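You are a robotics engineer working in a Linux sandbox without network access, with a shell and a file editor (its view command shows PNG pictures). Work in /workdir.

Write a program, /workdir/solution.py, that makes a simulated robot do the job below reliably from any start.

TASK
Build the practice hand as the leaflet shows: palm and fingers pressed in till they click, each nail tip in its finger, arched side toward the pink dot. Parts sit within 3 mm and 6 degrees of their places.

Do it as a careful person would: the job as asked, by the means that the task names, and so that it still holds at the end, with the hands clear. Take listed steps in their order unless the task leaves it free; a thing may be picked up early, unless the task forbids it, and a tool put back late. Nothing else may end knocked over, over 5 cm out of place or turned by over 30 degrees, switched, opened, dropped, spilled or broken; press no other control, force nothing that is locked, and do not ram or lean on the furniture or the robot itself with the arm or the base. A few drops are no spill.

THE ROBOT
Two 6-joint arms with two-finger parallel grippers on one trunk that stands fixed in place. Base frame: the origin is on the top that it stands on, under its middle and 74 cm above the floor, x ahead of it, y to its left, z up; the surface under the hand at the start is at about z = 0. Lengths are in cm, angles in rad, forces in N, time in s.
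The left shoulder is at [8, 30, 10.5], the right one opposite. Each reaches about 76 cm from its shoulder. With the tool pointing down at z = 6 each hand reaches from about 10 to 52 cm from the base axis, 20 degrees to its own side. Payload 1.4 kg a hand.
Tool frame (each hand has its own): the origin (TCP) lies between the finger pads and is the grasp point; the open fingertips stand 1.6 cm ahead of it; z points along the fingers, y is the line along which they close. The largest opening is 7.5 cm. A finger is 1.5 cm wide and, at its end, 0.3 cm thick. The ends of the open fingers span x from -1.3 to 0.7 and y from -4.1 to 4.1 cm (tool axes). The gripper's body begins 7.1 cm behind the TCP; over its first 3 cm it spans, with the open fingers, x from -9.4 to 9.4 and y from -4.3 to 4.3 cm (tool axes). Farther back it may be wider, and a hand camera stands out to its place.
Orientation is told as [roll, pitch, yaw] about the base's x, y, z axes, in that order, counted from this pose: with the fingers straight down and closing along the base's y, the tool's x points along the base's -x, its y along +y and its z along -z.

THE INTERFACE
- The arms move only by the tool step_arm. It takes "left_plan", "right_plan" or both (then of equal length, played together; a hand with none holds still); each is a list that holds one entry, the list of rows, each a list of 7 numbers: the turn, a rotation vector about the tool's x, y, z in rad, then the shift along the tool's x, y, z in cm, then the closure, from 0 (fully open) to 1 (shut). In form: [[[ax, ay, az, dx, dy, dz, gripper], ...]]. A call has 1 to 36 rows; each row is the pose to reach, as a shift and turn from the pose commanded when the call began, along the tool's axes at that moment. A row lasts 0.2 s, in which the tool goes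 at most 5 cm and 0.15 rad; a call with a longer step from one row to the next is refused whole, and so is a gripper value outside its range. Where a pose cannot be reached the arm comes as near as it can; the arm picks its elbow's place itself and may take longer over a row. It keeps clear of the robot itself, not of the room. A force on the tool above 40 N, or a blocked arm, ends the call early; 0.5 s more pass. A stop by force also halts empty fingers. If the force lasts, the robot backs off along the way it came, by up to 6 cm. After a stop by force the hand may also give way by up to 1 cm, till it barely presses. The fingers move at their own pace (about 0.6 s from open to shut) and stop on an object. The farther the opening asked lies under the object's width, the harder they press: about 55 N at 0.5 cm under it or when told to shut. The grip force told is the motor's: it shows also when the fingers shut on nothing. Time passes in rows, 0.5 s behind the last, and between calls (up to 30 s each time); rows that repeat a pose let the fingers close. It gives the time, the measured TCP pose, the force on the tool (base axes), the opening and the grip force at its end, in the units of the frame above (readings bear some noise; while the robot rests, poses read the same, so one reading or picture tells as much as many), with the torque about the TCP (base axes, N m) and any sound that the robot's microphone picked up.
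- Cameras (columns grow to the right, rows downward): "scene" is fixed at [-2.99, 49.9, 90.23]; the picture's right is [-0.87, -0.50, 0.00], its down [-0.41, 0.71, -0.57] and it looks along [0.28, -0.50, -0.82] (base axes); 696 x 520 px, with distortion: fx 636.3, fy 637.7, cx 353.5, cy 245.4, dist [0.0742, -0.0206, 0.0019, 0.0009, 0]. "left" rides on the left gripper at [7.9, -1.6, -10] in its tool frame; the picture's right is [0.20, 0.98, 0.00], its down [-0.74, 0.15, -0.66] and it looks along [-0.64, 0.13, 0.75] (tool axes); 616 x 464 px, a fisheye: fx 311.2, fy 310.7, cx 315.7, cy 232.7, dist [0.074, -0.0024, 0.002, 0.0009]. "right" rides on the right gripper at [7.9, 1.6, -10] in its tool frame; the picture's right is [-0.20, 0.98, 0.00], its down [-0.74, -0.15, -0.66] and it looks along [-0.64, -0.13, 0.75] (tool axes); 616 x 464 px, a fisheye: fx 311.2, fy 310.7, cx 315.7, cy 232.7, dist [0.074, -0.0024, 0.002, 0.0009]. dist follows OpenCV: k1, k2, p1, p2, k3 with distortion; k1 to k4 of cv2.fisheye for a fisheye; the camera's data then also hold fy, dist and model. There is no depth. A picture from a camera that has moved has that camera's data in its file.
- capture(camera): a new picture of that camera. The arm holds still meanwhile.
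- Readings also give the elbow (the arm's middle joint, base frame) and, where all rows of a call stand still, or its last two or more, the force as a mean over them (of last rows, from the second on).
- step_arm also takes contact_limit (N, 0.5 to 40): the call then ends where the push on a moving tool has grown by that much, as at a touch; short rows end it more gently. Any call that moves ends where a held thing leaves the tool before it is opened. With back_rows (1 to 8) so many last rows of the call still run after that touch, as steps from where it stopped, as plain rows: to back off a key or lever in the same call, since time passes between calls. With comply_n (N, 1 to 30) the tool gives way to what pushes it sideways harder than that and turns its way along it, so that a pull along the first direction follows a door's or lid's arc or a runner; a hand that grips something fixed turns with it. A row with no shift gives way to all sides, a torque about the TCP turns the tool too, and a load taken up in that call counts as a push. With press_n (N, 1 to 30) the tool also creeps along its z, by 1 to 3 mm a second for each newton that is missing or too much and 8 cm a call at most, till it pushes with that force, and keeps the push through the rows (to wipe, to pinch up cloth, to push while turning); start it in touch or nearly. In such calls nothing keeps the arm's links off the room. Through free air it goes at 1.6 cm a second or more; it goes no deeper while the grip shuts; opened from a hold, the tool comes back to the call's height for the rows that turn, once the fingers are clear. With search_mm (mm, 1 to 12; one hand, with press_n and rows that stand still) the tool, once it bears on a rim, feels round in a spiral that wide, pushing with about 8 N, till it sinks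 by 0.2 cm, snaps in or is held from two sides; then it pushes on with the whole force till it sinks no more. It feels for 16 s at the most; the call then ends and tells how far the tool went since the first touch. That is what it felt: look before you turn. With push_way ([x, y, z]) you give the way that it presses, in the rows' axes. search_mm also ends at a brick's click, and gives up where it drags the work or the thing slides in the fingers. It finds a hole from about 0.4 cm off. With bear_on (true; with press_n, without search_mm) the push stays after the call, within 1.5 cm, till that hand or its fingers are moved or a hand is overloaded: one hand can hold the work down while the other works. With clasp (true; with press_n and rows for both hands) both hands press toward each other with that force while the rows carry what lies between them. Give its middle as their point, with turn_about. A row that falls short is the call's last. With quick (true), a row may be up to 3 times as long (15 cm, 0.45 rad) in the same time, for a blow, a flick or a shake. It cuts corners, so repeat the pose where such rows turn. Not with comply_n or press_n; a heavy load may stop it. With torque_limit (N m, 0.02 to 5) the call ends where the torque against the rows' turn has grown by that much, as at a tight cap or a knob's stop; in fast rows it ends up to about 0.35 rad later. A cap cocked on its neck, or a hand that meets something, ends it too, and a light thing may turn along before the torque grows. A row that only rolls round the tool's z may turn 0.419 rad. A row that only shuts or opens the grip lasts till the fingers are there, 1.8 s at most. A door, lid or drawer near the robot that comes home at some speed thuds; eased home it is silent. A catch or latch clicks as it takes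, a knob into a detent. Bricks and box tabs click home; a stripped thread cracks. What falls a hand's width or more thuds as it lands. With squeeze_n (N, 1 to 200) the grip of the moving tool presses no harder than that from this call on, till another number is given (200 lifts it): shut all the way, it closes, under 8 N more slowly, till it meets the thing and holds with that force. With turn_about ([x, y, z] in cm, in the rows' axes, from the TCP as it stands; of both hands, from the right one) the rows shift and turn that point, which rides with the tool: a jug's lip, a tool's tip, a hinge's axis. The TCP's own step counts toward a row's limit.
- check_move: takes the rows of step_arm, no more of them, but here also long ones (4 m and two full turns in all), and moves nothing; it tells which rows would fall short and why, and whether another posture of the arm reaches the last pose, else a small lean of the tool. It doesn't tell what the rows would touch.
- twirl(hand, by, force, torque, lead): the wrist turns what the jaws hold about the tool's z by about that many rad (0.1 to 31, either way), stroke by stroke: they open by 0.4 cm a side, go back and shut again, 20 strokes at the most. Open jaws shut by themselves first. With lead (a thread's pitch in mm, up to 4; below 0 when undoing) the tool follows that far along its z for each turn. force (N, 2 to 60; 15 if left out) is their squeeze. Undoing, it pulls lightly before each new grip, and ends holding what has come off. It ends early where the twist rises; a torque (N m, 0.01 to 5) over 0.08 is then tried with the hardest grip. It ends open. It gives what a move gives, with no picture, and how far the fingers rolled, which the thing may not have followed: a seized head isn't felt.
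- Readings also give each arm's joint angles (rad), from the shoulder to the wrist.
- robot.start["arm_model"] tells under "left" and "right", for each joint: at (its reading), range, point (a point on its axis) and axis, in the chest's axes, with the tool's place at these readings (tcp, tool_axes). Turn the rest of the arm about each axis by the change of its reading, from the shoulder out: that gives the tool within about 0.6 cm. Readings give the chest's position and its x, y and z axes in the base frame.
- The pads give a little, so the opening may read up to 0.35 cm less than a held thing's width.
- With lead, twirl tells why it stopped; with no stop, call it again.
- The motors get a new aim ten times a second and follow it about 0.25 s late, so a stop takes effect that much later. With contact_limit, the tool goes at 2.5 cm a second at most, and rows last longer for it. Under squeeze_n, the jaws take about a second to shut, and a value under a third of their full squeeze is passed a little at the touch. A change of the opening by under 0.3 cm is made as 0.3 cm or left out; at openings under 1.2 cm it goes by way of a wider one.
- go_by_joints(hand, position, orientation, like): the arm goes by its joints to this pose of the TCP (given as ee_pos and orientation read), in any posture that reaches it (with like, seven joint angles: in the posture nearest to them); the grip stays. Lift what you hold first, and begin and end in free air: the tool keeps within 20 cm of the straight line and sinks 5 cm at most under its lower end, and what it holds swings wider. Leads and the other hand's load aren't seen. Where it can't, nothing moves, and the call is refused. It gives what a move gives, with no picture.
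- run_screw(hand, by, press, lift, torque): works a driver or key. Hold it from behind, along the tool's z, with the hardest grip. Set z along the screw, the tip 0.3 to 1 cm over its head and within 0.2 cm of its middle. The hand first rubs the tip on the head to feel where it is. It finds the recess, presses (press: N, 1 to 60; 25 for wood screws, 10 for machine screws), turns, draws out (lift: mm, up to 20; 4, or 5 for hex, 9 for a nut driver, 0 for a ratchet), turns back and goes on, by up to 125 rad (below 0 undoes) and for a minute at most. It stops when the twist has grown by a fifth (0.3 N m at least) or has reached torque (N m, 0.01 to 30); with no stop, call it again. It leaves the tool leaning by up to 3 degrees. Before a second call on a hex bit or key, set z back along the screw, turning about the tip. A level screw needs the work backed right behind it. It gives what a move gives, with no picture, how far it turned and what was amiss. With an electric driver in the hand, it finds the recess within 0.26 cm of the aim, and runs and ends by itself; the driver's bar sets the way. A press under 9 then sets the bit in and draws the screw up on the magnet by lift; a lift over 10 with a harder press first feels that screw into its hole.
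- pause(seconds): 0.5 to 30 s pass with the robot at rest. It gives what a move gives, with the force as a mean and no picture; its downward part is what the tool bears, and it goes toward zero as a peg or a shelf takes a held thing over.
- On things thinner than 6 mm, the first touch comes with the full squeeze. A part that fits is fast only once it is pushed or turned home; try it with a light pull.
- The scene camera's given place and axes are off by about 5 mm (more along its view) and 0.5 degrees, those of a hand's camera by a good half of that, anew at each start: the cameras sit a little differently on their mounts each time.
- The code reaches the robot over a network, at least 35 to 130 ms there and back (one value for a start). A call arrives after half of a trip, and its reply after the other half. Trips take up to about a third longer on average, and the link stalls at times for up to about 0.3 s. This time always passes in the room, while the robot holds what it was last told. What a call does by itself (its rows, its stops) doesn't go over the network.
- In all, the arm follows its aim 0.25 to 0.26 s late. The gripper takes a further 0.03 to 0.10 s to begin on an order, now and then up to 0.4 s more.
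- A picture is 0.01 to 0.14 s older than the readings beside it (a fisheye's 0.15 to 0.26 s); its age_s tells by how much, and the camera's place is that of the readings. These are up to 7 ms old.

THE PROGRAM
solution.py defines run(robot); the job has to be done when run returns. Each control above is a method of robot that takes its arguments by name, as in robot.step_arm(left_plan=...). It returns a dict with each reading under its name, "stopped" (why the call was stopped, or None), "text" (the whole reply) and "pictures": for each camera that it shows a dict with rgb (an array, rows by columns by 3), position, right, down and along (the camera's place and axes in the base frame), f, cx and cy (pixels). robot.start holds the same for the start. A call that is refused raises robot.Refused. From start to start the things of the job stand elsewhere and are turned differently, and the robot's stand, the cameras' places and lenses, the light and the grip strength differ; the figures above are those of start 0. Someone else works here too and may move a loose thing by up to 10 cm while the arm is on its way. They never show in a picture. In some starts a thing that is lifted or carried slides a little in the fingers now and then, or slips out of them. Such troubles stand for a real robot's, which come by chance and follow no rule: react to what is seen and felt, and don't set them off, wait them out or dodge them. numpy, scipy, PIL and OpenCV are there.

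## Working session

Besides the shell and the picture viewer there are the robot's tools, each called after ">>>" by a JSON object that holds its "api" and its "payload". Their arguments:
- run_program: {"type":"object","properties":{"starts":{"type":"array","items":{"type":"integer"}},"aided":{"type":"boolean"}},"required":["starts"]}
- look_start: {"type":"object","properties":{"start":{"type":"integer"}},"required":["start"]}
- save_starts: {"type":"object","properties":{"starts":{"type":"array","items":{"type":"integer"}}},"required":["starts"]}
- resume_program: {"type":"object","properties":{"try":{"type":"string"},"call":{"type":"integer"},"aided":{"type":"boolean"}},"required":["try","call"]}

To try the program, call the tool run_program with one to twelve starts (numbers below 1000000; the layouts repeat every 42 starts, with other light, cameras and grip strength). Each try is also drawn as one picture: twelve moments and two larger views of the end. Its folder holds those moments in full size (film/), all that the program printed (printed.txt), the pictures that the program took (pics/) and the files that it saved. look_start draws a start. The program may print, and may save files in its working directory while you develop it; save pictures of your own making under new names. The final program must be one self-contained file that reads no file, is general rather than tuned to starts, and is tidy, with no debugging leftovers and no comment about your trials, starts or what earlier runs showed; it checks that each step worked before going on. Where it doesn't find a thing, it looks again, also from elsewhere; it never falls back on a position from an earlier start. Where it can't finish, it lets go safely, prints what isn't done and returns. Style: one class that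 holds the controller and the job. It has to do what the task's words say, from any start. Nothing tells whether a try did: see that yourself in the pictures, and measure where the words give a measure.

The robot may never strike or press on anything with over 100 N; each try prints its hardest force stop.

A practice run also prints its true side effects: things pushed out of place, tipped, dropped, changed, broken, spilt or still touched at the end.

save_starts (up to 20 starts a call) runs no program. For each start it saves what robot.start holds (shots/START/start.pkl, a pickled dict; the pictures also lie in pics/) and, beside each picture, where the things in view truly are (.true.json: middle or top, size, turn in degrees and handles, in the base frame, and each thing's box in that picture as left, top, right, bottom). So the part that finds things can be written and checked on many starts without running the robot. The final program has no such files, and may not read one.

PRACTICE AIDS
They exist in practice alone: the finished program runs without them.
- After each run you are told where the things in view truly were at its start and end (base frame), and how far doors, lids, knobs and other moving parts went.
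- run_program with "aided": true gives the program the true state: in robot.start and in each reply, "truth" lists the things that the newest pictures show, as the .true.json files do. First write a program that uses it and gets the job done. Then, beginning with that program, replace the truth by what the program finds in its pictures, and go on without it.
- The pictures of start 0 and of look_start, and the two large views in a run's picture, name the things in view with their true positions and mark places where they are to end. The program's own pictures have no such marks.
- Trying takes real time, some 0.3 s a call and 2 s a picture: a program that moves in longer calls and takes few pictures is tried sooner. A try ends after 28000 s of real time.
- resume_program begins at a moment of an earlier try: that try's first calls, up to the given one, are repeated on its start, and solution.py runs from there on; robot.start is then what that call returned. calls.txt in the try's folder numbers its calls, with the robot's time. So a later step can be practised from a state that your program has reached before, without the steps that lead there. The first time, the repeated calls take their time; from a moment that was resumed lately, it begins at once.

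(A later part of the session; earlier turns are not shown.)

```bash
cd /workdir/dev; cat p30_vision.py p35_search.py
```

```text
# ---------------------------------------------------------------- fitting shapes to pictures

OPPONENT = np.array([[0.3, 0.5, 0.2], [1.6, -1.6, 0], [0.5, 0.5, -1.0]], np.float32)


def chroma(rgb):
    r, g, b = np.moveaxis(np.log(np.maximum(rgb, 0) + 4), -1, 0)
    return np.stack([r - g, (r + g) / 2 - b], -1)


def likeness(rgb, tones):
    """How well colours go with tones, from 0 to 1; lenient, for light and shade."""
    want = TONES[tones]
    return 1 / (1 + (norm(chroma(rgb) - want) / (0.13 + 0.35 * norm(want))) ** 4)


def sample(image, pixels):
    xy = np.asarray(pixels, np.float32)
    return cv2.remap(image, xy[..., 0], xy[..., 1], cv2.INTER_CUBIC, borderMode=cv2.BORDER_REPLICATE)


def subset(points, keep):
    return SimpleNamespace(**{key: value[keep] for key, value in vars(points).items()})


def outline(pic, mesh, T, gap):
    """Points, `gap` pixels apart, on the outline and the creases of a mesh at T in the camera's frame."""
    corners = app(T, mesh.corners)
    front = (((mesh.normals @ T[:3, :3].T) * corners[mesh.faces[:, 0]]).sum(1) < 0)[mesh.sides]
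    rim = front[:, 0] != front[:, 1]
    edge = np.flatnonzero((rim | (mesh.sharp & front[:, 0])) & (mesh.tones != UNSEEN))
    ends = corners[mesh.edges[edge]]
    lengths = norm(np.diff(project(pic, ends), axis=1))[:, 0] * (ends[..., 2].min(1) > 1)
    marks = np.r_[0, np.cumsum(lengths)]
    gap = max(gap, marks[-1] / 450)
    at = np.arange(gap / 2, marks[-1], gap)
    k = np.searchsorted(marks, at) - 1
    share, edge, a, b = ((at - marks[k]) / lengths[k])[:, None], edge[k], ends[k, 0], ends[k, 1]
    point = a + (b - a) * share
    pixel = project(pic, point)
    normal = unit(project(pic, point + 0.01 * unit(b - a)) - pixel)[:, ::-1] * [1, -1]
    face = corners[mesh.faces[np.where(front[edge, 0], *mesh.sides[edge].T)]].mean(1)
    normal *= -np.sign(((project(pic, point + 0.01 * unit(face - point)) - pixel) * normal).sum(1))[:, None]
    points = SimpleNamespace(point=point, local=app(inv(T), point), pixel=pixel, normal=normal, edge=edge,
                             share=share, tone=mesh.tones[edge], rim=rim[edge])
    return subset(points, in_picture(pic, pixel))


def depth(directions, mesh, T):
    """The distance along unit rays to a mesh; infinite where they miss it."""
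    corners, result = app(T, mesh.corners), np.full(len(directions), np.inf)
    middle = (corners.max(0) + corners.min(0)) / 2
    beyond = middle @ middle - norm(corners - middle).max() ** 2
    near = np.flatnonzero(directions @ middle > np.sqrt(beyond)) if beyond > 0 else np.arange(len(directions))
    if len(near):
        normals, faces = mesh.normals @ T[:3, :3].T, corners[mesh.faces]
        offsets = (normals * faces[:, 0]).sum(1)
        normals, faces, offsets = normals[offsets < 0], faces[offsets < 0], offsets[offsets < 0]
        walls, d = np.cross(faces, np.roll(faces, -1, 1)).astype(np.float32), directions[near].astype(np.float32)
        i, j = np.nonzero((d @ walls[:, 0].T <= 0) & (d @ walls[:, 1].T <= 0) & (d @ walls[:, 2].T <= 0))
        np.minimum.at(result, near[i], offsets[j] / np.minimum((d[i] * normals[j]).sum(1), -1e-9))
    return result


def behind_balls(points, balls):
    """Which points are hidden from the origin; both may come in stacks."""
    along = unit(points) @ np.swapaxes(balls[..., :3], -1, -2)
    clear = (norm(balls[..., :3]) ** 2 - balls[..., 3] ** 2)[..., None, :]
    return ((along > 0) & (along < norm(points)[..., None]) & (along ** 2 > clear)).any(-1)


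def seen_outline(item, gap=3.0):
    """The outline of an item, without what other things hide or nearly hide."""
    pic = item.pic
    points = outline(pic, item.mesh, item.T, gap)
    if len(points.point):
        points = subset(points, depth(unit(points.point), item.mesh, item.T) > norm(points.point) - 0.1)
        points = subset(points, ~behind_balls(points.point, pic["balls"]))
    beside = rays(pic, np.vstack([points.pixel + side * points.normal for side in (-2.5, 2.5)]))
    nearest = np.full(len(beside), np.inf)
    for other in pic["items"]:
        if other is not item:
            nearest = np.minimum(nearest, depth(beside, other.mesh, other.T))
    return subset(points, nearest.reshape(2, -1).min(0) > norm(points.point) - 0.3)


def edge_worth(points, inner, outer, contrast, plain):
    """How much steps of colour look like the edges that are expected at these points."""
    tone, rim = points.tone[:, None], points.rim[:, None]
    inside, outside = likeness(inner, tone), likeness(outer, tone)
    fits = np.where(rim, inside * (1 - 0.6 * outside * (tone != GREY)), np.maximum(inside, outside))
    return contrast ** 2 / (contrast ** 2 + plain ** 2) * (0.1 + 0.9 * fits)


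def find_edges(pic, points, reach):
    """Adds to each point the four best steps of colour across its line: offsets in pixels, and worth."""
    steps = np.arange(-reach - 2, reach + 2.01, 0.5)
    line = points.pixel[:, None] + steps[:, None] * points.normal[:, None]
    along = (points.normal[:, ::-1] * [-1, 1])[:, None]
    profile = sum(sample(pic["soft"], line + k * along) for k in (-1, 0, 1)) / 3
    colours, at = profile @ OPPONENT.T, (steps[3:] + steps[:-3])[1:-1] / 2
    rise = norm(colours[:, 3:] - colours[:, :-3])
    contrast = (rise / ((colours[:, 3:, 0] + colours[:, :-3, 0]) / 2 + 25))[:, 1:-1]
    contrast *= (rise[:, 1:-1] > rise[:, :-2]) & (rise[:, 1:-1] >= rise[:, 2:])
    i, k = np.arange(len(rise))[:, None], np.argsort(-contrast * np.exp(-0.5 * (at / reach) ** 2), axis=1)[:, :4]
    a, b, c = rise[i, k], rise[i, k + 1], rise[i, k + 2]
    points.offsets = at[k] + 0.25 * np.clip((a - c) / np.minimum(a - 2 * b + c, -1e-6), -2, 2)
    worth = edge_worth(points, profile[i, np.maximum(k - 2, 0)], profile[i, np.minimum(k + 7, len(steps) - 1)],
                       contrast[i, k], 0.05)
    points.worth = worth * np.sqrt(contrast[i, k] / (contrast[i, k].max(1, keepdims=True) + 1e-6))


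def pixel_rates(pic, T, local):
    """Where points of a body appear, and how fast they move there with a small motion of the body."""
    point = app(T, local)
    pixel = project(pic, point)
    rates = np.stack([project(pic, point + 1e-3 * axis) - pixel for axis in T[:3, :3].T], -1) * 1e3
    return pixel, np.concatenate([rates, np.cross(local[:, None], rates)], -1)


def misfit(item, sigma):
    """For each point: how far off its edge lies, how sure that is, and the rates for the item's motion."""
    points = item.points
    pixel, rates = pixel_rates(item.pic, item.T, points.local)
    offsets = points.offsets - ((pixel - points.pixel) * points.normal).sum(1)[:, None]
    odds = points.worth * np.exp(-0.5 * (offsets / sigma) ** 2)
    total = odds.sum(1)
    return ((odds ** 2 * offsets).sum(1) / ((odds ** 2).sum(1) + 1e-12), total / (total + 0.15),
            np.einsum("ni,nij->nj", points.normal, rates))


def best_shift(item, points, spread):
    """The shift in the picture, within a 2 x 2 covariance, that lays an outline best on edges."""
    reach = min(3 * np.sqrt(np.linalg.eigvalsh(spread)[1]), 60)
    step = max(1.5, reach / 16)
    shifts = np.stack(grid(*[np.arange(-(reach // step), reach // step + 1) * step] * 2), -1)
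    far = ((shifts @ np.linalg.inv(spread)) * shifts).sum(1)
    shifts, far = shifts[far < 10], far[far < 10]
    points = subset(points, slice(None, None, 1 + len(points.point) // 100))
    inner, outer = (sample(item.pic["soft"], (points.pixel + side * points.normal)[:, None] + shifts)
                    for side in (-0.5 - step, 0.5 + step))
    contrast = norm((inner - outer) @ OPPONENT.T) / ((inner + outer) @ OPPONENT[0] / 2 + 25)
    return shifts[np.argmax(edge_worth(points, inner, outer, contrast, 0.12).mean(0) - 0.008 * far)]


def fit_items(items, expected, spread):
    """Moves items onto the edges in their pictures.

    Their motions (six numbers each) are known beforehand as a mean and a covariance. Gives the
    fitted motions and the weight that the pictures lend them; each item gets a score from 0 to 1.
    """
    starts, motions, size = [item.T for item in items], np.zeros(len(expected)), len(expected)
    slots = [slice(k, k + 6) for k in range(0, size, 6)]

    def carry():
        for item, start, slot in zip(items, starts, slots):
            item.T = start @ nudge(motions[slot])

    unsure, reach = spread.copy(), 2.0
    for item, slot in zip(items, slots):
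        points = seen_outline(item, 4.0)
        if len(points.point) < 12:
            continue
        rates = pixel_rates(item.pic, item.T, points.local)[1]
        mean = rates.mean(0)
        blur = mean @ unsure[slot, slot] @ mean.T + 0.5 * np.eye(2)
        if np.trace(blur) > 2.5 ** 2:
            gain = unsure[:, slot] @ mean.T @ np.linalg.inv(blur + np.eye(2))
            motions += gain @ best_shift(item, points, blur)
            unsure -= gain @ mean @ unsure[slot]
            carry()
        reach = max(reach, 2.5 * np.sqrt(np.einsum("nij,jk,nik->", rates, unsure[slot, slot], rates) / len(rates)))
    for reach in [r for r in (12, 6) if r < 1.7 * reach] + [3, 2]:
        for item in items:
            item.points = seen_outline(item, 4.0 if reach > 2 else 2.5)
            if len(item.points.point):
                find_edges(item.pic, item.points, reach)
        for sigma in np.geomspace(reach / 2, max(reach / 6, 0.6), 4):
            weight, pull = np.zeros((size, size)), np.zeros(size)
            for item, slot in zip(items, slots):
                if len(item.points.point):
                    off, sure, rates = misfit(item, sigma)
                    rates = np.c_[rates, item.points.rim]
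                    weighted = rates.T * sure / (1.5 * sigma) ** 2
                    H, b = weighted @ rates, weighted @ off
                    swell = H[:6, 6] / (H[6, 6] + 1 / 0.25 ** 2)
                    weight[slot, slot], pull[slot] = H[:6, :6] - np.outer(swell, H[6, :6]), b[:6] - swell * b[6]
            motions = expected + spread @ np.linalg.solve(np.eye(size) + weight @ spread,
                                                          pull + weight @ (motions - expected))
            carry()
    for item in items:
        item.count = len(item.points.point)
        item.score = misfit(item, 0.8)[1].mean() if item.count else 0.0
    return motions, weight


# ---------------------------------------------------------------- searching pictures
# A picture is laid flat on the table, and the shadow that a shape would cast from the camera is slid over it.

CELL = 1 / 3
TABLE_X, TABLE_Y = np.arange(-2, 76, CELL), np.arange(-51, 58, CELL)


def greenness(rgb):
    red, yellow = np.moveaxis(chroma(rgb), -1, 0)
    return np.clip((-red - 0.035) / 0.05, 0, 1) * (abs(yellow) < 0.25)


def evidence(rgb, tone):
    """Up to 1 where colours speak for a thing of a tone, and -1 where they show the bare table."""
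    green = greenness(rgb)
    if tone == GREY:
        return np.clip((90 - rgb.mean(-1)) / 20, 0, 1) * (norm(chroma(rgb)) < 0.25) * (1 - green) - green
    nearest = norm(chroma(rgb)[..., None, :] - TONES).argmin(-1) == tone
    like = likeness(rgb, tone) * (0.6 + 0.4 * nearest)
    return like - green * (1 - like)


def cloud(mesh, tone):
    """Points all over the faces of a mesh that have a tone."""
    rng, faces = np.random.default_rng(0), mesh.corners[mesh.faces[np.unique(mesh.sides[mesh.tones == tone])]]
    areas = norm(np.cross(faces[:, 1] - faces[:, 0], faces[:, 2] - faces[:, 0])) / 2
    k = rng.choice(len(faces), int(22 * areas.sum()), p=areas / areas.sum())
    return np.einsum("ni,nij->nj", rng.dirichlet([1, 1, 1], len(k)), faces[k])


def shadow_score(signs, points, eye, seed, reach):
    """Slides the shadow of points, set about a cell, over a map of evidence: the best score and cell."""
    points = points + [TABLE_X[seed[0]], TABLE_Y[seed[1]], 0]
    flat = eye[:2] + (points[:, :2] - eye[:2]) * eye[2] / np.maximum(eye[2] - points[:, 2:], 3)
    cells = np.rint((flat - [TABLE_X[0], TABLE_Y[0]]) / CELL).astype(int)
    low, size = cells.min(0) - 4, np.ptp(cells, axis=0) + 9
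    shadow = np.zeros(size, np.float32)
    shadow[tuple((cells - low).T)] = 1
    shadow = cv2.morphologyEx(shadow, cv2.MORPH_CLOSE, np.ones((3, 3)))
    band = cv2.dilate(shadow, np.ones((7, 7))) - cv2.dilate(shadow, np.ones((3, 3)))
    shadow = cv2.blur(shadow, (3, 3)) * shadow
    window = cv2.warpAffine(signs, np.c_[np.eye(2), reach - low[::-1]], (size[::-1] + 2 * reach).tolist())
    scores = (cv2.matchTemplate(window, shadow, cv2.TM_CCORR) / shadow.sum()
              - 0.7 * cv2.matchTemplate(np.maximum(window, 0), band, cv2.TM_CCORR) / band.sum())
    return scores.max(), seed + np.unravel_index(scores.argmax(), scores.shape) - reach


def candidates(signs, kind, eye):
    """Scores and poses at which a thing may lie, by a map of evidence."""
    points = cloud(kind.mesh, kind.tone)
    middle, size = points.mean(0), np.ptp(points, axis=0).max()
    mass = cv2.GaussianBlur(np.maximum(signs, 0), (0, 0), size / 5 / CELL)
    least, yaws, found = 0.15 * len(points) / 22 / size ** 2, np.radians(range(0, 360, 10)), []
    for _ in range(7):
        seed = np.array(np.unravel_index(mass.argmax(), mass.shape))
        if mass.max() < least:
            break
        cv2.circle(mass, seed[::-1].tolist(), int(0.6 * size / CELL), 0, -1)
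        for rest in kind.rests:
            poses = pose(rz(yaws)) @ shift(*-app(rest, middle)[:2], 0) @ rest
            tried = [shadow_score(signs, app(T, points), eye, seed, int((2 + 0.3 * size) / CELL)) for T in poses]
            scores = np.array([score for score, _ in tried])
            peaks = np.flatnonzero(scores >= np.max([np.roll(scores, k) for k in range(-4, 5)], 0))
            found += [(scores[k], shift(*(tried[k][1] * CELL + [TABLE_X[0], TABLE_Y[0]]), 0) @ poses[k]) for k in peaks]
            if scores.max() < 0.2:
                break
    best = max([score for score, _ in found], default=0)
    return sorted([find for find in found if find[0] > max(0.35, best - 0.2)], key=lambda find: -find[0])[:32]
```

```bash
cd /workdir/dev; cat p50_control.py
```

```text
# ---------------------------------------------------------------- the robot and its job

# What an arm's readings leave out, joint by joint: a fixed offset, give under torque, slack and a
# rest that changes with posture; then the shift and turn of its base. Means and deviations.
ARM_ERROR = np.array([[0] * 6, [1, 1, 0.5, 3, 5, 1], [-2.2, 0, 0, -0.2, 0, -1], [0] * 6, [0] * 6]) / 1000
ARM_DOUBT = np.array([[20, 25, 30, 35, 35, 35], [0.5, 0.5, 0.5, 1.5, 2, 1], [0.8] * 6, [1.5, 1.5, 1.5, 3, 3, 3],
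                      [800, 800, 800, 15, 15, 15]]) / 1000
FRICTION_LAG = np.array([5, 13, 12, 9, 11, 9]) / 1000
PICTURE_DOUBT = np.array([0.012] * 3 + [0.002] * 3)
HANDOVER_COST = 2.5
IN_HAND = np.diag(np.square([0.15, 0.15, 0.15, 0.06, 0.06, 0.06]))
SLIGHT = np.diag(np.square([0.1, 0.1, 0.02, 0.01, 0.01, 0.02]))


class Trouble(Exception):
    """A step went wrong, and is to be tried again."""


class HandBuilder:
    """Drives both arms, keeps an estimate of where everything is, and builds the practice hand."""

    def __init__(self, robot):
        self.robot, self.rng = robot, np.random.default_rng(0)
        self.spread = np.zeros((0, 0))  # covariance of all that is estimated
        self.arms, self.things, self.cameras = {}, {}, {}
        for hand in SIDE:
            arm = SimpleNamespace(name=hand, error=ARM_ERROR.copy(), slot=self.new_slot(ARM_DOUBT.ravel()),
                                  q=None, aim=None, closure=0.0, opening=FULL_OPENING, held=None, hold=None,
                                  synced=False, lag=np.array([-FRICTION_LAG, FRICTION_LAG]), lead=np.zeros(6))
            self.arms[hand] = arm
            self.cameras[hand] = self.new_body(hand, None, arm, nominal_mount(hand), [0.25] * 3 + [0.004] * 3)
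        for name, shape in KINDS.items():
            self.things[name] = self.new_body(name, shape)
        for name, (rack, T) in RACKED.items():
            self.put(self.things[name], self.things[rack], T, IN_SEAT)
        self.unseen = [LOW_THINGS, LEAFLET_ZONE]
        self.lenses = robot.start["pictures"]
        self.gains = {name: np.ones(3) for name in self.cameras}
        self.read(robot.start)

    # ------------------------------------------------------------ the estimate

    def new_slot(self, doubt):
        size = len(self.spread)
        self.spread = np.pad(self.spread, (0, len(doubt)))
        self.spread[size:, size:] = np.diag(np.square(doubt))
        return slice(size, size + len(doubt))

    def new_body(self, name, kind, parent=None, T=None, doubt=(0,) * 6):
        """Something with a pose T on its parent (a body, an arm or the table); None while it isn't found."""
        return SimpleNamespace(name=name, kind=kind, parent=parent, T=T, slot=self.new_slot(doubt),
                               sure=False, last=np.array([32.0, 0, 0]))

    def put(self, body, parent, T, doubt):
        """Sets a body anew; its doubt is six deviations or a covariance, in its own frame."""
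        body.parent, body.T = parent, T
        self.spread[body.slot] = self.spread[:, body.slot] = 0
        self.loosen(body, doubt)

    def loosen(self, body, doubt):
        self.spread[body.slot, body.slot] += doubt if np.ndim(doubt) == 2 else np.diag(np.square(doubt))

    def lay(self, body, T, far, turned, rolled=0.01):
        """Sets a body on the table, unsure by `far` along it, `turned` about the upright, `rolled` about its own z."""
        into = np.kron(np.eye(2), T[:3, :3].T)
        doubt = into @ np.diag(np.square([far, far, 0.015, 0.004, 0.004, turned])) @ into.T
        doubt[5, 5] += rolled ** 2
        self.put(body, None, T, doubt)

    def is_arm(self, body):
        return any(body is arm for arm in self.arms.values())

    def other(self, arm):
        return self.arms[OTHER[arm.name]]

    @staticmethod
    def error_terms(arm, q, lag):
        ones = np.ones_like(q)
        return np.stack([ones, weight_torque(arm.name, q) - STIFFNESS * lag, ones * np.tanh(lag / 0.004), ones], -2)

    def true_joints(self, arm, q, lag=0.0):
        return q + (self.error_terms(arm, q, lag) * arm.error[:4]).sum(-2)

    @staticmethod
    def base_error(arm):
        base = shift(*shoulder(arm.name))
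        return base @ nudge(arm.error[4]) @ inv(base)

    def tool_pose(self, arm, q, lag=0.0):
        return self.base_error(arm) @ fk(arm.name, self.true_joints(arm, q, lag))

    def joints_for(self, arm, T, lag=0.0):
        """The joint readings at which the tool truly stands at T."""
        q = ik(arm.name, inv(self.base_error(arm)) @ T)
        return q - (self.error_terms(arm, q - arm.error[0], lag) * arm.error[:4]).sum(-2)

    def where(self, body):
        if body is None:
            return np.eye(4)
        if self.is_arm(body):
            return self.tool_pose(body, body.q, body.aim - body.q)
        return self.where(body.parent) @ body.T

    def sway(self, body):
        """How a body moves in the base frame with each estimated number."""
        if body is None:
            return np.zeros((6, len(self.spread)))
        if self.is_arm(body):
            rates, lag = self.sway(None), body.aim - body.q
            joints = jacobian(body.name, self.true_joints(body, body.q, lag), np.zeros(3))
            rates[:, body.slot] = np.hstack([joints * term for term in self.error_terms(body, body.q, lag)]
                                            + [adjoint(shift(*shoulder(body.name)))])
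            return rates
        rates = self.sway(body.parent)
        rates[:, body.slot] += adjoint(self.where(body))
        return rates

    def relative_sway(self, body, reference):
        return adjoint(inv(self.where(body))) @ (self.sway(body) - self.sway(reference))

    def correct(self, change):
        for arm in self.arms.values():
            arm.error = arm.error + change[arm.slot].reshape(5, 6)
        for body in [*self.cameras.values(), *self.things.values()]:
            if body.T is not None:
                body.T = body.T @ nudge(change[body.slot])

    def found(self):
        return [thing for thing in self.things.values() if self.is_found(thing)]

    def is_found(self, body):
        return body is None or self.is_arm(body) or (body.T is not None and self.is_found(body.parent))

    # ------------------------------------------------------------ seeing

    def capture(self, name):
        return self.develop(name, self.robot.capture(camera=name)["pictures"][name])

    def develop(self, name, pic):
        soft = cv2.GaussianBlur(pic["rgb"].astype(np.float32), (0, 0), 0.6)
        return dict(pic, name=name, soft=soft * self.gains[name].astype(np.float32))

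    def stage(self, pic):
        """Lists in a picture all that is expected in it, in the camera's frame."""
        into = inv(self.where(self.cameras[pic["name"]]))
        shapes = [(arm, gripper_mesh(arm.opening)) for arm in self.arms.values()]
        shapes += [(thing, thing.kind.mesh) for thing in self.found()]
        pic["items"] = [SimpleNamespace(body=body, mesh=mesh, T=into @ self.where(body), pic=pic)
                        for body, mesh in shapes]
        balls = [self.arm_balls(arm, arm.q)[JAW_BALLS:] for arm in self.arms.values() if arm.name != pic["name"]]
        pic["balls"] = carried(into, np.vstack(balls + [filled(FIXTURES[:2])]))
        return pic["items"]

    def match(self, pics, bodies, moved_by=None):
        """Fits bodies to pictures that were taken as the robot now stands; the estimate stays as it is."""
        items = [item for pic in pics for item in self.stage(pic) if any(item.body is body for body in bodies)
                 and in_picture(pic, project(pic, app(item.T, item.mesh.corners[::3]))).any()]
        fit = SimpleNamespace(items=items, change=np.zeros(len(self.spread)), gained=0.0, strain=0.0)
        if items:
            A = np.vstack([self.relative_sway(item.body, self.cameras[item.pic["name"]]) for item in items])
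            shared = self.spread @ A.T
            spread = A @ shared + np.diag(np.tile(PICTURE_DOUBT ** 2, len(items)))
            expected = np.zeros(len(A)) if moved_by is None else -A @ moved_by
            motions, weight = fit_items(items, expected, spread)
            pull = np.linalg.solve(spread, motions - expected)
            fit.change, fit.strain = shared @ pull - (0 if moved_by is None else moved_by), pull @ (motions - expected)
            fit.gained = shared @ np.linalg.solve(np.eye(len(A)) + weight @ spread, weight) @ shared.T
        return fit

    def accept(self, fit):
        self.correct(fit.change)
        self.spread = self.spread - fit.gained
        self.spread = (self.spread + self.spread.T) / 2

    # ------------------------------------------------------------ free space

    def arm_balls(self, arm, q, opening=None):
        gripper = gripper_balls(arm.name, arm.opening if opening is None else opening)
        q, base = self.true_joints(arm, q), self.base_error(arm)
        links = link_balls(arm.name, q)
        links[..., :3] = links[..., :3] @ base[:3, :3].T + base[:3, 3]
        return np.concatenate([carried(base @ fk(arm.name, q), gripper), links], -2)

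    def rides_on(self, body, carrier):
        return body is carrier or (body is not None and not self.is_arm(body) and self.rides_on(body.parent, carrier))

    def obstacles(self, arm, ignore=()):
        things = [t for t in self.found() if not self.rides_on(t, arm) and not any(t is i for i in ignore)]
        return FIXTURES + self.unseen + [s for thing in things for s in placed(thing.kind.prisms, self.where(thing))]

    def room(self, arm, q, ignore=(), opening=None, partner=None):
        """The gap that postures leave to the table, the things, the other arm and the arm's own upper part."""
        other, balls = self.other(arm), self.arm_balls(arm, q, opening)
        balls[..., JAW_BALLS:, 3] += 0.7
        balls, upper = np.delete(balls, np.s_[-14:-10], -2), balls[..., -14:-10, :]
        if arm.held is not None and not any(arm.held is i for i in ignore):
            balls = np.concatenate([carried(self.tool_pose(arm, q) @ arm.held.T, arm.held.kind.balls), balls], -2)
        hand = balls[..., :-10:2, None, :]
        own = (norm(hand[..., :3] - upper[..., None, :, :3]) - hand[..., 3] - upper[..., None, :, 3]).min((-1, -2))
        partner = self.arm_balls(other, other.q) if partner is None else partner
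        return np.min([gap_to_table(balls), gap_to_prisms(balls, self.obstacles(arm, ignore), 3.0),
                       gap_to_balls(balls, partner, 3.0), own + 0.7], 0)

    # ------------------------------------------------------------ moving

    def read(self, reply):
        self.reply = reply
        for hand, arm in self.arms.items():
            R = Rotation.from_euler("xyz", reply[hand + "_orientation"]).as_matrix() @ DOWN
            q, arm.opening = ik(hand, pose(R, reply[hand + "_ee_pos"])), reply[hand + "_grip_width"]
            if arm.q is not None:
                keep, rest = np.exp(-max(norm(q - arm.q) - 0.004, 0) / 0.8), np.arange(18, 24) + arm.slot.start
                arm.error[3] *= keep
                self.spread[rest] *= keep
                self.spread[:, rest] *= keep
                self.spread[rest, rest] += (1 - keep ** 2) * ARM_DOUBT[3] ** 2
            arm.q = q
            if not arm.synced:
                arm.aim, arm.lead = q, np.zeros(6)
        return reply

    def sync(self, arm):
        """Gives the arm its present pose as its aim, so that later rows count from a known pose."""
        T = fk(arm.name, arm.q)
        try:
            reply = self.robot.go_by_joints(hand=arm.name, position=T[:3, 3].tolist(),
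                                            orientation=Rotation.from_matrix(T[:3, :3] @ DOWN).as_euler("xyz").tolist())
        except self.robot.Refused:
            return
        arm.aim, arm.synced = arm.q, not reply["stopped"]
        self.read(reply)

    def play(self, aims, **options):
        """Sends rows of joint aims, by hand; tells whether all of them were played."""
        for hand in aims:
            if not self.arms[hand].synced:
                self.sync(self.arms[hand])
        aims = {hand: self.short_rows(self.arms[hand], rows) for hand, rows in aims.items()}
        count = max(len(rows) for rows in aims.values())
        for first in range(0, count, 36):
            plans = {}
            for hand, rows in aims.items():
                arm = self.arms[hand]
                rows = rows[np.minimum(np.arange(first, min(first + 36, count)), len(rows) - 1)]
                steps = twist(inv(fk(hand, arm.aim)) @ fk(hand, rows))
                plans[hand + "_plan"] = [np.c_[steps[:, 3:], steps[:, :3], np.full(len(rows), arm.closure)].tolist()]
                arm.aim = rows[-1]
            reply = self.robot.step_arm(**plans, **options)
            whole = not reply["stopped"] and not any("out of reach" in key for key in reply)
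            for hand in aims:
                self.arms[hand].synced &= whole
            self.read(reply)
            if not whole:
                return False
        return True

    @staticmethod
    def short_rows(arm, rows):
        """Splits the rows that would step too far."""
        rows = np.vstack([arm.aim, rows])
        T = fk(arm.name, rows)
        steps = twist(inv(T[:-1]) @ T[1:])
        sizes = np.maximum(norm(steps[:, :3]) / 4.9, norm(steps[:, 3:]) / 0.147)
        parts = np.where(sizes < 1, 1, np.ceil(1.3 * sizes)).astype(int)
        return np.vstack([np.linspace(a, b, n + 1)[1:] for a, b, n in zip(rows, rows[1:], parts)])

    @staticmethod
    def paced(arm, way, pace):
        """Rows along a way through joint space, easing in and out; at pace 1 they are nearly the longest allowed."""
        way = np.vstack([way[:1]] + [between(a, b, 0.02) for a, b in zip(way, way[1:])])
        T = fk(arm.name, way)
        steps = twist(inv(T[:-1]) @ T[1:])
        costs = np.max([norm(steps[:, :3]) / 4.2, norm(steps[:, 3:]) / 0.125, abs(np.diff(way, axis=0)).max(1) / 0.16], 0)
        marks = np.r_[0, np.cumsum(costs + 1e-9)]
        count = int(np.ceil(marks[-1] / pace)) + 2
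        speeds = np.minimum(np.minimum(np.arange(1, count + 1), np.arange(count, 0, -1)) * 0.5, 1)
        speeds[[0, -1]] = 0.35
        at = np.cumsum(speeds) / speeds.sum() * marks[-1]
        return np.stack([np.interp(at, marks, joint) for joint in way.T], -1)

    @staticmethod
    def led(arm, rows):
        """Aims that run ahead of the wanted joint angles by what friction holds each joint back."""
        aims, last = [], arm.q
        for q in rows:
            arm.lead = np.clip(arm.lead + 6 * (q - last), *arm.lag)
            aims.append(q + arm.lead)
            last = q
        return aims

    def follow(self, ways, pace=1.0, hold=2, learn=True):
        """Takes arms from where they are along ways through joint space."""
        aims, moving = {}, {}
        for hand, way in ways.items():
            arm = self.arms[hand]
            if not arm.synced:
                self.sync(arm)
            way = np.vstack([arm.q, way])
            arm.lead, moving[hand] = np.clip(arm.aim - arm.q, *arm.lag), way[-1] - way[-2]
            rows = self.led(arm, self.paced(arm, way, pace))
            aims[hand] = rows + rows[-1:] * hold
        whole = self.play(aims)
        for hand in ways if whole and learn else ():
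            arm = self.arms[hand]
            for lag, sign in zip(arm.lag, (-1, 1)):
                seen = sign * np.clip(sign * (arm.aim - arm.q), 0.3 * FRICTION_LAG, 2 * FRICTION_LAG)
                lag += 0.25 * (seen - lag) * (sign * moving[hand] > 0.03)
        return whole

    def rest_postures(self, arm):
        s = SIDE[arm.name]
        return np.array([[yaw * s, q2, q3, q4, 0, 0] for yaw in (0.5, 0, -0.5)
                         for q2, q3, q4 in ((-0.5, 1.6, 1.0), (0.0, 1.1, 1.2))])

    def route(self, arm, goal):
        return find_route(arm.q, goal, lambda q: self.room(arm, q), self.rest_postures(arm), self.rng)

    def park(self, arm):
        rest = self.rest_postures(arm)[0]
        if abs(arm.q - rest).max() > 0.05:
            way = self.route(arm, rest)
            if way is None or not self.follow({arm.name: way}, hold=0):
                raise Trouble(f"the {arm.name} arm can't go to its rest")

    def travel(self, arm, goal, onward=()):
        """Takes an arm to a posture; the other makes way if it stands near that or the onward postures."""
        other = self.other(arm)
        balls = self.arm_balls(arm, np.vstack([goal, *onward]))
        if other.held is None and gap_to_balls(balls, self.arm_balls(other, other.q)).min() < 2.5:
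            self.park(other)
        way = self.route(arm, goal)
        if way is None and other.held is None:
            self.park(other)
            way = self.route(arm, goal)
        if way is None:
            raise Trouble(f"no free way for the {arm.name} arm")
        if not self.follow({arm.name: way}):
            raise Trouble(f"the {arm.name} arm was stopped: {self.reply['stopped']}")

    def line(self, arm, *corners):
        """Joint angles that take the tool straight from pose to pose, beginning where it is."""
        poses = [self.where(arm)]
        for corner in corners:
            start, step = poses[-1], twist(inv(poses[-1]) @ corner)
            count = 1 + int(norm(step[:3]) / 0.5 + norm(step[3:]) / 0.05)
            poses += list(start @ nudge(np.linspace(0, 1, count + 1)[1:, None] * step))
        return np.clip(self.joints_for(arm, np.array(poses[1:])), LOW, HIGH)

    def glide(self, arm, *corners, pace=0.2, learn=False):
        return self.follow({arm.name: self.line(arm, *corners)}, pace, learn=learn)

    def set_jaws(self, arm, opening):
        arm.closure = float(np.clip(1 - opening / FULL_OPENING, 0, 1))
        self.play({arm.name: [arm.aim] * 2})
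```

```bash
cd /workdir/dev; cat p55_look.py p57_find.py
```

```text
    # ------------------------------------------------------------ looking

    def balance(self, pic):
        """Sets a camera's white from the green of the table."""
        x, y = grid(np.arange(5.0, 55), np.arange(-45.0, 55))
        pixels = project(pic, app(inv(self.where(self.cameras[pic["name"]])), np.c_[x, y, 0 * x]))
        colours = sample(cv2.blur(pic["rgb"].astype(np.float32), (5, 5)), pixels[None, in_picture(pic, pixels)])[0]
        colours = colours[colours[:, 1] > 0.6 * np.percentile(colours[:, 1], 90)]
        redness = chroma(colours)[:, 0]
        table = np.median(colours[redness < np.percentile(redness, 10) + 0.06], 0)
        red, yellow = TONES[TABLE]
        self.gains[pic["name"]] = (124 * np.exp([red, 0, red / 2 - yellow]) - 4) / table

    def calibrate_cameras(self):
        """Finds how each hand's camera sits from its own jaws, at two openings."""
        for closure in (0.5, 0.0):
            for arm in self.arms.values():
                arm.closure = closure
            self.play({hand: [arm.aim] * 5 for hand, arm in self.arms.items()})
            for hand, arm in self.arms.items():
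                pic = self.capture(hand)
                for _ in range(2):
                    self.accept(self.match([pic], [arm]))

    def share_seen(self, arm, eyes, points, hiding):
        """For camera poses, the share of the points that neither the gripper nor the given balls hide."""
        local, pic = app(inv(eyes), points), self.lenses[arm.name]
        seen = in_picture(pic, project(pic, local), 20) & ~behind_balls(local, carried(inv(eyes), hiding))
        for opening in (arm.opening - 0.8, arm.opening + 0.8):
            ahead = depth(unit(local).reshape(-1, 3), gripper_mesh(opening), inv(self.cameras[arm.name].T))
            seen &= ahead.reshape(seen.shape) > norm(local)
        return seen.mean(-1)

    def viewpoints(self, arm, points, reach, dips, ignore=(), partner=None, count=4000):
        """Free postures whose camera looks at some points: joints, camera poses and the share seen."""
        heading, dip, roll, far, x, y = self.rng.uniform([-np.pi, dips[0], -np.pi, reach[0], -0.15, -0.25],
                                                         [np.pi, dips[1], np.pi, reach[1], 0.5, 0.25], (count, 6)).T
        R = rz(heading) @ ry(dip + np.pi / 2) @ rz(roll)
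        eyes = pose(R @ rx(-x) @ ry(y), points.mean(0) - far[:, None] * R[:, :, 2])
        q = self.joints_for(arm, eyes @ inv(self.cameras[arm.name].T))
        k = np.flatnonzero(margin(q) > 0.08)[:400]
        k = k[self.room(arm, q[k], partner=partner) > 2.5][:150] if len(k) else k
        if not len(k):
            return q[k], eyes[k], far[k]
        other = self.other(arm)
        hiding = [carried(self.where(t), t.kind.balls) for t in self.found() if not any(t is i for i in ignore)]
        hiding = np.vstack(hiding + [self.arm_balls(other, other.q) if partner is None else partner])
        hiding = hiding[norm(hiding[:, :3] - points.mean(0)) < reach[1] + 4]
        return q[k], eyes[k], self.share_seen(arm, eyes[k], points, hiding)

    def settle(self):
        self.read(self.robot.pause(seconds=0.6))

    def watch(self, arm, points, reach, dips, ignore=(), partner=None, prefer=None):
        """Takes an arm's camera to where it sees some points well; prefer(ways) rates the sides to look from."""
        q, eyes, share = self.viewpoints(arm, points, reach, dips, ignore, partner, 8000)
        ways = eyes[:, :3, 3] - points.mean(0)
        merit = 3 * share - 0.06 * norm(ways) - 0.1 * norm(q - arm.q) + (prefer(unit(ways)) if prefer else 0)
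        for k in np.argsort(-merit)[:4]:
            if share[k] > 0.5:
                way = self.route(arm, q[k])
                if way is not None:
                    return self.follow({arm.name: way})
        return False

    @staticmethod
    def quality(fit, *bodies):
        """How well the outlines of bodies lie on edges, from 0 to 1; a short outline counts for less."""
        items = [item for item in fit.items if any(item.body is body for body in bodies)]
        return sum(item.score * item.count for item in items) / (6 + sum(item.count for item in items))

    def recognise(self, pics, body, about, doubt, tries=6):
        """Takes in what pictures show of a body and those about it; `doubt` is how far it may have moved."""
        spread, T, best = self.spread, body.T, None
        for attempt in range(tries):
            self.spread = spread.copy()
            self.loosen(body, doubt * (0.03 if attempt == 0 else 1))
            body.T = T @ nudge(self.rng.multivariate_normal(np.zeros(6), doubt) * (attempt > 1))
            fit = self.match(pics, [body, *about])
            merit = self.quality(fit, body) - 0.03 * (attempt > 0)
            if best is None or merit > best[0]:
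                best = merit, fit, self.spread, body.T
            if best[0] > 0.62 and (attempt > 0 or fit.strain < 30):
                break
        merit, fit, self.spread, body.T = best
        self.seen(pics, fit, body, attempt)  # DEV
        if merit < 0.4:
            self.spread, body.T = spread, T
            return False
        self.accept(fit)
        return True

    def study(self, arms, body, about, doubt):
        self.settle()
        return self.recognise([self.capture(arm.name) for arm in arms], body, about, doubt)

    def family(self, body):
        """The things that belong with a body: all that stands on the same thing on the table."""
        while body.parent is not None and not self.is_arm(body.parent):
            body = body.parent
        return [thing for thing in self.found() if self.rides_on(thing, body)]

    # ------------------------------------------------------------ finding

    def hidden(self, pic, points):
        """Pixels of points, and which of them are out of sight."""
        into = inv(self.where(self.cameras[pic["name"]]))
        balls = [self.arm_balls(arm, arm.q)[:JAW_BALLS if arm.name == pic["name"] else None] for arm in self.arms.values()]
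        balls += [carried(self.where(thing), thing.kind.balls) for thing in self.found()] + [filled(FIXTURES[:4])]
        balls = carried(into, np.vstack(balls) + [0, 0, 0, 0.35]).astype(np.float32)
        local = app(into, points).astype(np.float32)
        pixels = project(pic, local)
        hidden = ~in_picture(pic, pixels) | (local[:, 2] < 1)
        for k in np.array_split(np.flatnonzero(~hidden), 20):
            hidden[k] = behind_balls(local[k], balls)
        return pixels, hidden

    def lay_found(self, thing, T, far, turned):
        self.lay(thing, T, far, turned, 2.5 * turned if hasattr(thing.kind, "slot") else 0.01)

    def toward_dot(self, pic, T):
        """Turns a pose of the stand to where its pink dot shows; None if it doesn't."""
        poses = T @ pose(rz(np.radians(range(0, 360, 3))))
        points = app(inv(self.where(self.cameras[pic["name"]])) @ poses, oval(0.5, 0.9, 1.37, 0, -4.42, 8))
        pink = likeness(sample(pic["soft"], project(pic, points)), PINK).mean(1)
        return poses[pink.argmax()] if pink.max() > 0.4 else None

    def search(self, pic, things, near=None):
        """Looks for things on the table in a picture, all over it or within 14 cm of a point.

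        A thing that isn't there counts as lost, unless the picture doesn't show its last place.
        """
        eye, shape = self.where(self.cameras[pic["name"]])[:3, 3], (len(TABLE_X), len(TABLE_Y))
        before = [thing.T if thing.parent is None else None for thing in things]
        for thing in things:
            thing.T, thing.sure = None, False

        def out_of_sight(points):
            pixels, hidden = self.hidden(pic, points)
            return pixels, hidden | (norm(points - eye) > 2 * eye[2]) | (near is not None and norm(points - near) > 14)

        pixels, hidden = out_of_sight(np.stack(grid(TABLE_X, TABLE_Y, [0.0]), -1))
        colours, finds = sample(pic["soft"], pixels.reshape(*shape, 2)), []
        for thing, last in zip(things, before):
            if last is not None and out_of_sight(app(last, thing.kind.balls[:, :3]))[1].mean() > 0.3:
                finds.append((0.0, 1.0, thing, last))
            signs = (evidence(colours, thing.kind.tone) * ~hidden.reshape(shape)).astype(np.float32)
            tried = candidates(signs, thing.kind, eye)
            for score, T in [(score, self.toward_dot(pic, T)) for score, T in tried[:3]] if thing.name == "stand" else tried:
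                if T is not None:
                    self.lay_found(thing, T, 0.3, 0.12)
                    shown = self.family(thing)
                    fit = self.match([pic], shown)
                    quality = np.mean([self.quality(fit, thing), self.quality(fit, *shown)])
                    finds.append((score + 2 * quality, quality, thing, T @ nudge(fit.change[thing.slot])))
            thing.T = None
        for merit, quality, thing, T in sorted(finds, key=lambda find: -find[0]):
            taken = [s for other in self.found() for s in placed(other.kind.prisms, self.where(other))]
            if thing.T is None and quality > 0.58 and gap_to_prisms(carried(T, thing.kind.balls), taken) > -0.4:
                self.lay_found(thing, T, 0.4, 0.05)
        self.searched(pic, things, finds)  # DEV

    def search_leaflet(self, pic):
        """The leaflet is a printed sheet that leans back from an edge with bare table before it."""
        light, green = np.log(pic["soft"].mean(-1) + 15), greenness(pic["soft"])
        printed = cv2.blur((abs(cv2.GaussianBlur(light, (0, 0), 2.5) - light) > 0.1).astype(np.float32), (31, 31))
        signs = np.dstack([(1 - green) * np.clip(15 * printed - 0.3, -0.3, 1) - green, green]).astype(np.float32)
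        x, up = grid(np.linspace(-20, 20, 7), [0.8, 4, 9, 15])
        sheet = np.c_[x, np.outer(up, [np.sin(0.47), np.cos(0.47)])]
        border = np.vstack([np.c_[np.linspace(-21, 21, 12), np.full(12, -1.0), np.zeros(12)],
                            [[x, y, 0] for x in (-22.5, 22.5) for y in (0, 1, 2)]])
        into, best = inv(self.where(self.cameras[pic["name"]])), np.array([54, 0, -np.pi / 2])
        for spans, counts in (([21, 45, 0.9], (29, 37, 25)), ([2, 4, 0.1], (11, 11, 11))):
            places = best + np.stack(grid(*[np.linspace(-span, span, n) for span, n in zip(spans, counts)]), -1)
            poses, scores = pose(rz(places[:, 2]), places * [1, 1, 0]), 0
            for layer, points in enumerate((sheet, border)):
                pixels = project(pic, app(into @ poses, points))
                scores = scores + (sample(signs, pixels)[..., layer] * in_picture(pic, pixels)).mean(1)
            best = places[scores.argmax()]
        return scores.max(), poses[scores.argmax()]

    def find_leaflet(self):
        best = (0.0, shift(54, -15, 0) @ pose(rz(-np.pi / 2)))
        for arm in [self.arms["right"], self.arms["left"]] * 2:
            points = app(best[1], np.stack(grid([-23, -10, 10, 23], [0], [0, 10]), -1))
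            if self.watch(arm, points, (32, 48), (0.3, 0.9), prefer=lambda ways: -ways @ best[1][:3, 1]):
                self.settle()
                pic = self.capture(arm.name)
                best = max(best, self.search_leaflet(pic), key=lambda find: find[0])
                self.leaflet_seen(pic, best)  # DEV
            self.park(arm)
            if best[0] > 1.6:
                break
        if best[0] > 1.2:
            self.lay(self.things["leaflet"], best[1], 1.0, 0.04)
            self.unseen = [s for s in self.unseen if s is not LEAFLET_ZONE]

    def look_at(self, points, reach, dips, ignore=()):
        """A picture of some points by the nearest free hand that can see them; None if none can."""
        for arm in sorted(self.arms.values(), key=lambda arm: norm(points.mean(0) - shoulder(arm.name))):
            if arm.held is None:
                self.park(self.other(arm))
                if self.watch(arm, points, reach, dips, ignore):
                    self.settle()
                    return self.capture(arm.name)
        return None

    def hunt(self, things, first):
        """Looks over the table from one place after another, beginning near a point, till things are found."""
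        spots = sorted(np.stack(grid([14.0, 34, 54], [-36.0, -12, 12, 36], [0]), -1), key=lambda spot: norm(spot - first))
        for spot in [first * [1, 1, 0]] + spots * 2:
            missing = [thing for thing in things if thing.T is None]
            pic = missing and self.look_at(spot + oval(10, 10, 0, count=8), (26, 36), (0.8, 1.5))
            for group in ([t for t in missing if not t.kind.holds], [t for t in missing if t.kind.holds]):
                if pic and group:
                    self.search(pic, group)

    def locate(self, part):
        """Makes sure of a part's place from near by, and hunts for it if it isn't there."""
        for _ in range(4):
            root = part.parent or part
            if not self.is_found(part):
                self.hunt([root], root.last)
            if not self.is_found(part):
                break
            root.last = self.where(root)[:3, 3]
            pic = self.look_at(app(self.where(part), part.kind.balls[:, :3]), (16, 24), (0.6, 1.4), self.family(part))
            if pic is None:
                continue
            if part is root or not self.recognise([pic], root, self.family(root), SLIGHT):
                twins = [t for t in self.found() if t.parent is None and t is not root and hasattr(t.kind, "slot")]
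                self.search(pic, [root] + twins * hasattr(root.kind, "slot"), root.last)
            if self.is_found(part) and self.recognise([pic], part, self.family(part), SLIGHT):
                root.sure = True
                return
            if self.is_found(part) and part is not root:
                part.parent, part.T, part.last = None, None, root.last
        raise Trouble(f"the {part.name} wasn't found")

    def calibrate_arm(self, arm):
        """Learns an arm's errors by looking at the stand from several sides."""
        stand, sides = self.things["stand"], []
        for _ in range(9):
            points = app(self.where(stand), np.vstack([oval(6, 6, 1, count=8), [[0, 0, 7], [0, -4.4, 1.5]]]))
            if len(sides) < 5 and self.watch(arm, points, (20, 30), (0.5, 1.4), [stand], prefer=lambda ways: 2 * np.min(
                    [norm(ways - side) for side in sides or [-Z]], 0)):
                self.settle()
                pic = self.capture(arm.name)
                fit = self.match([pic], [stand])
                self.correct(fit.change)
                again = self.match([pic], [stand], fit.change)
                print('   cal', arm.name, '%.2f %.0f' % (self.quality(again, stand), again.strain))  # DEV
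                if self.quality(again, stand) > 0.55:
                    self.accept(again)
                    sides.append(unit(self.where(self.cameras[arm.name])[:3, 3] - points.mean(0)))
                else:
                    self.correct(-fit.change)
        self.park(arm)

    def survey(self):
        """Calibrates the cameras and the arms, and finds all the things."""
        for hand in SIDE:
            self.balance(self.develop(hand, self.lenses[hand]))
        self.follow({hand: np.vstack([self.line(arm, shift(-3, 0, 5) @ self.where(arm)), self.rest_postures(arm)[0]])
                     for hand, arm in self.arms.items()})
        self.calibrate_cameras()
        stand = self.things["stand"]
        self.hunt([stand], np.array([32.0, 8, 0]))
        if stand.T is None:
            raise Trouble("the stand wasn't found")
        self.lay(stand, stand.T, 2.5, 0.08)
        for arm in self.arms.values():
            self.park(self.other(arm))
            self.calibrate_arm(arm)
        self.find_leaflet()
        self.hunt([thing for thing in self.things.values() if thing.parent is None and thing.name != "leaflet"], stand.T[:3, 3])
        self.unseen = [s for s in self.unseen if s is not LOW_THINGS]
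```

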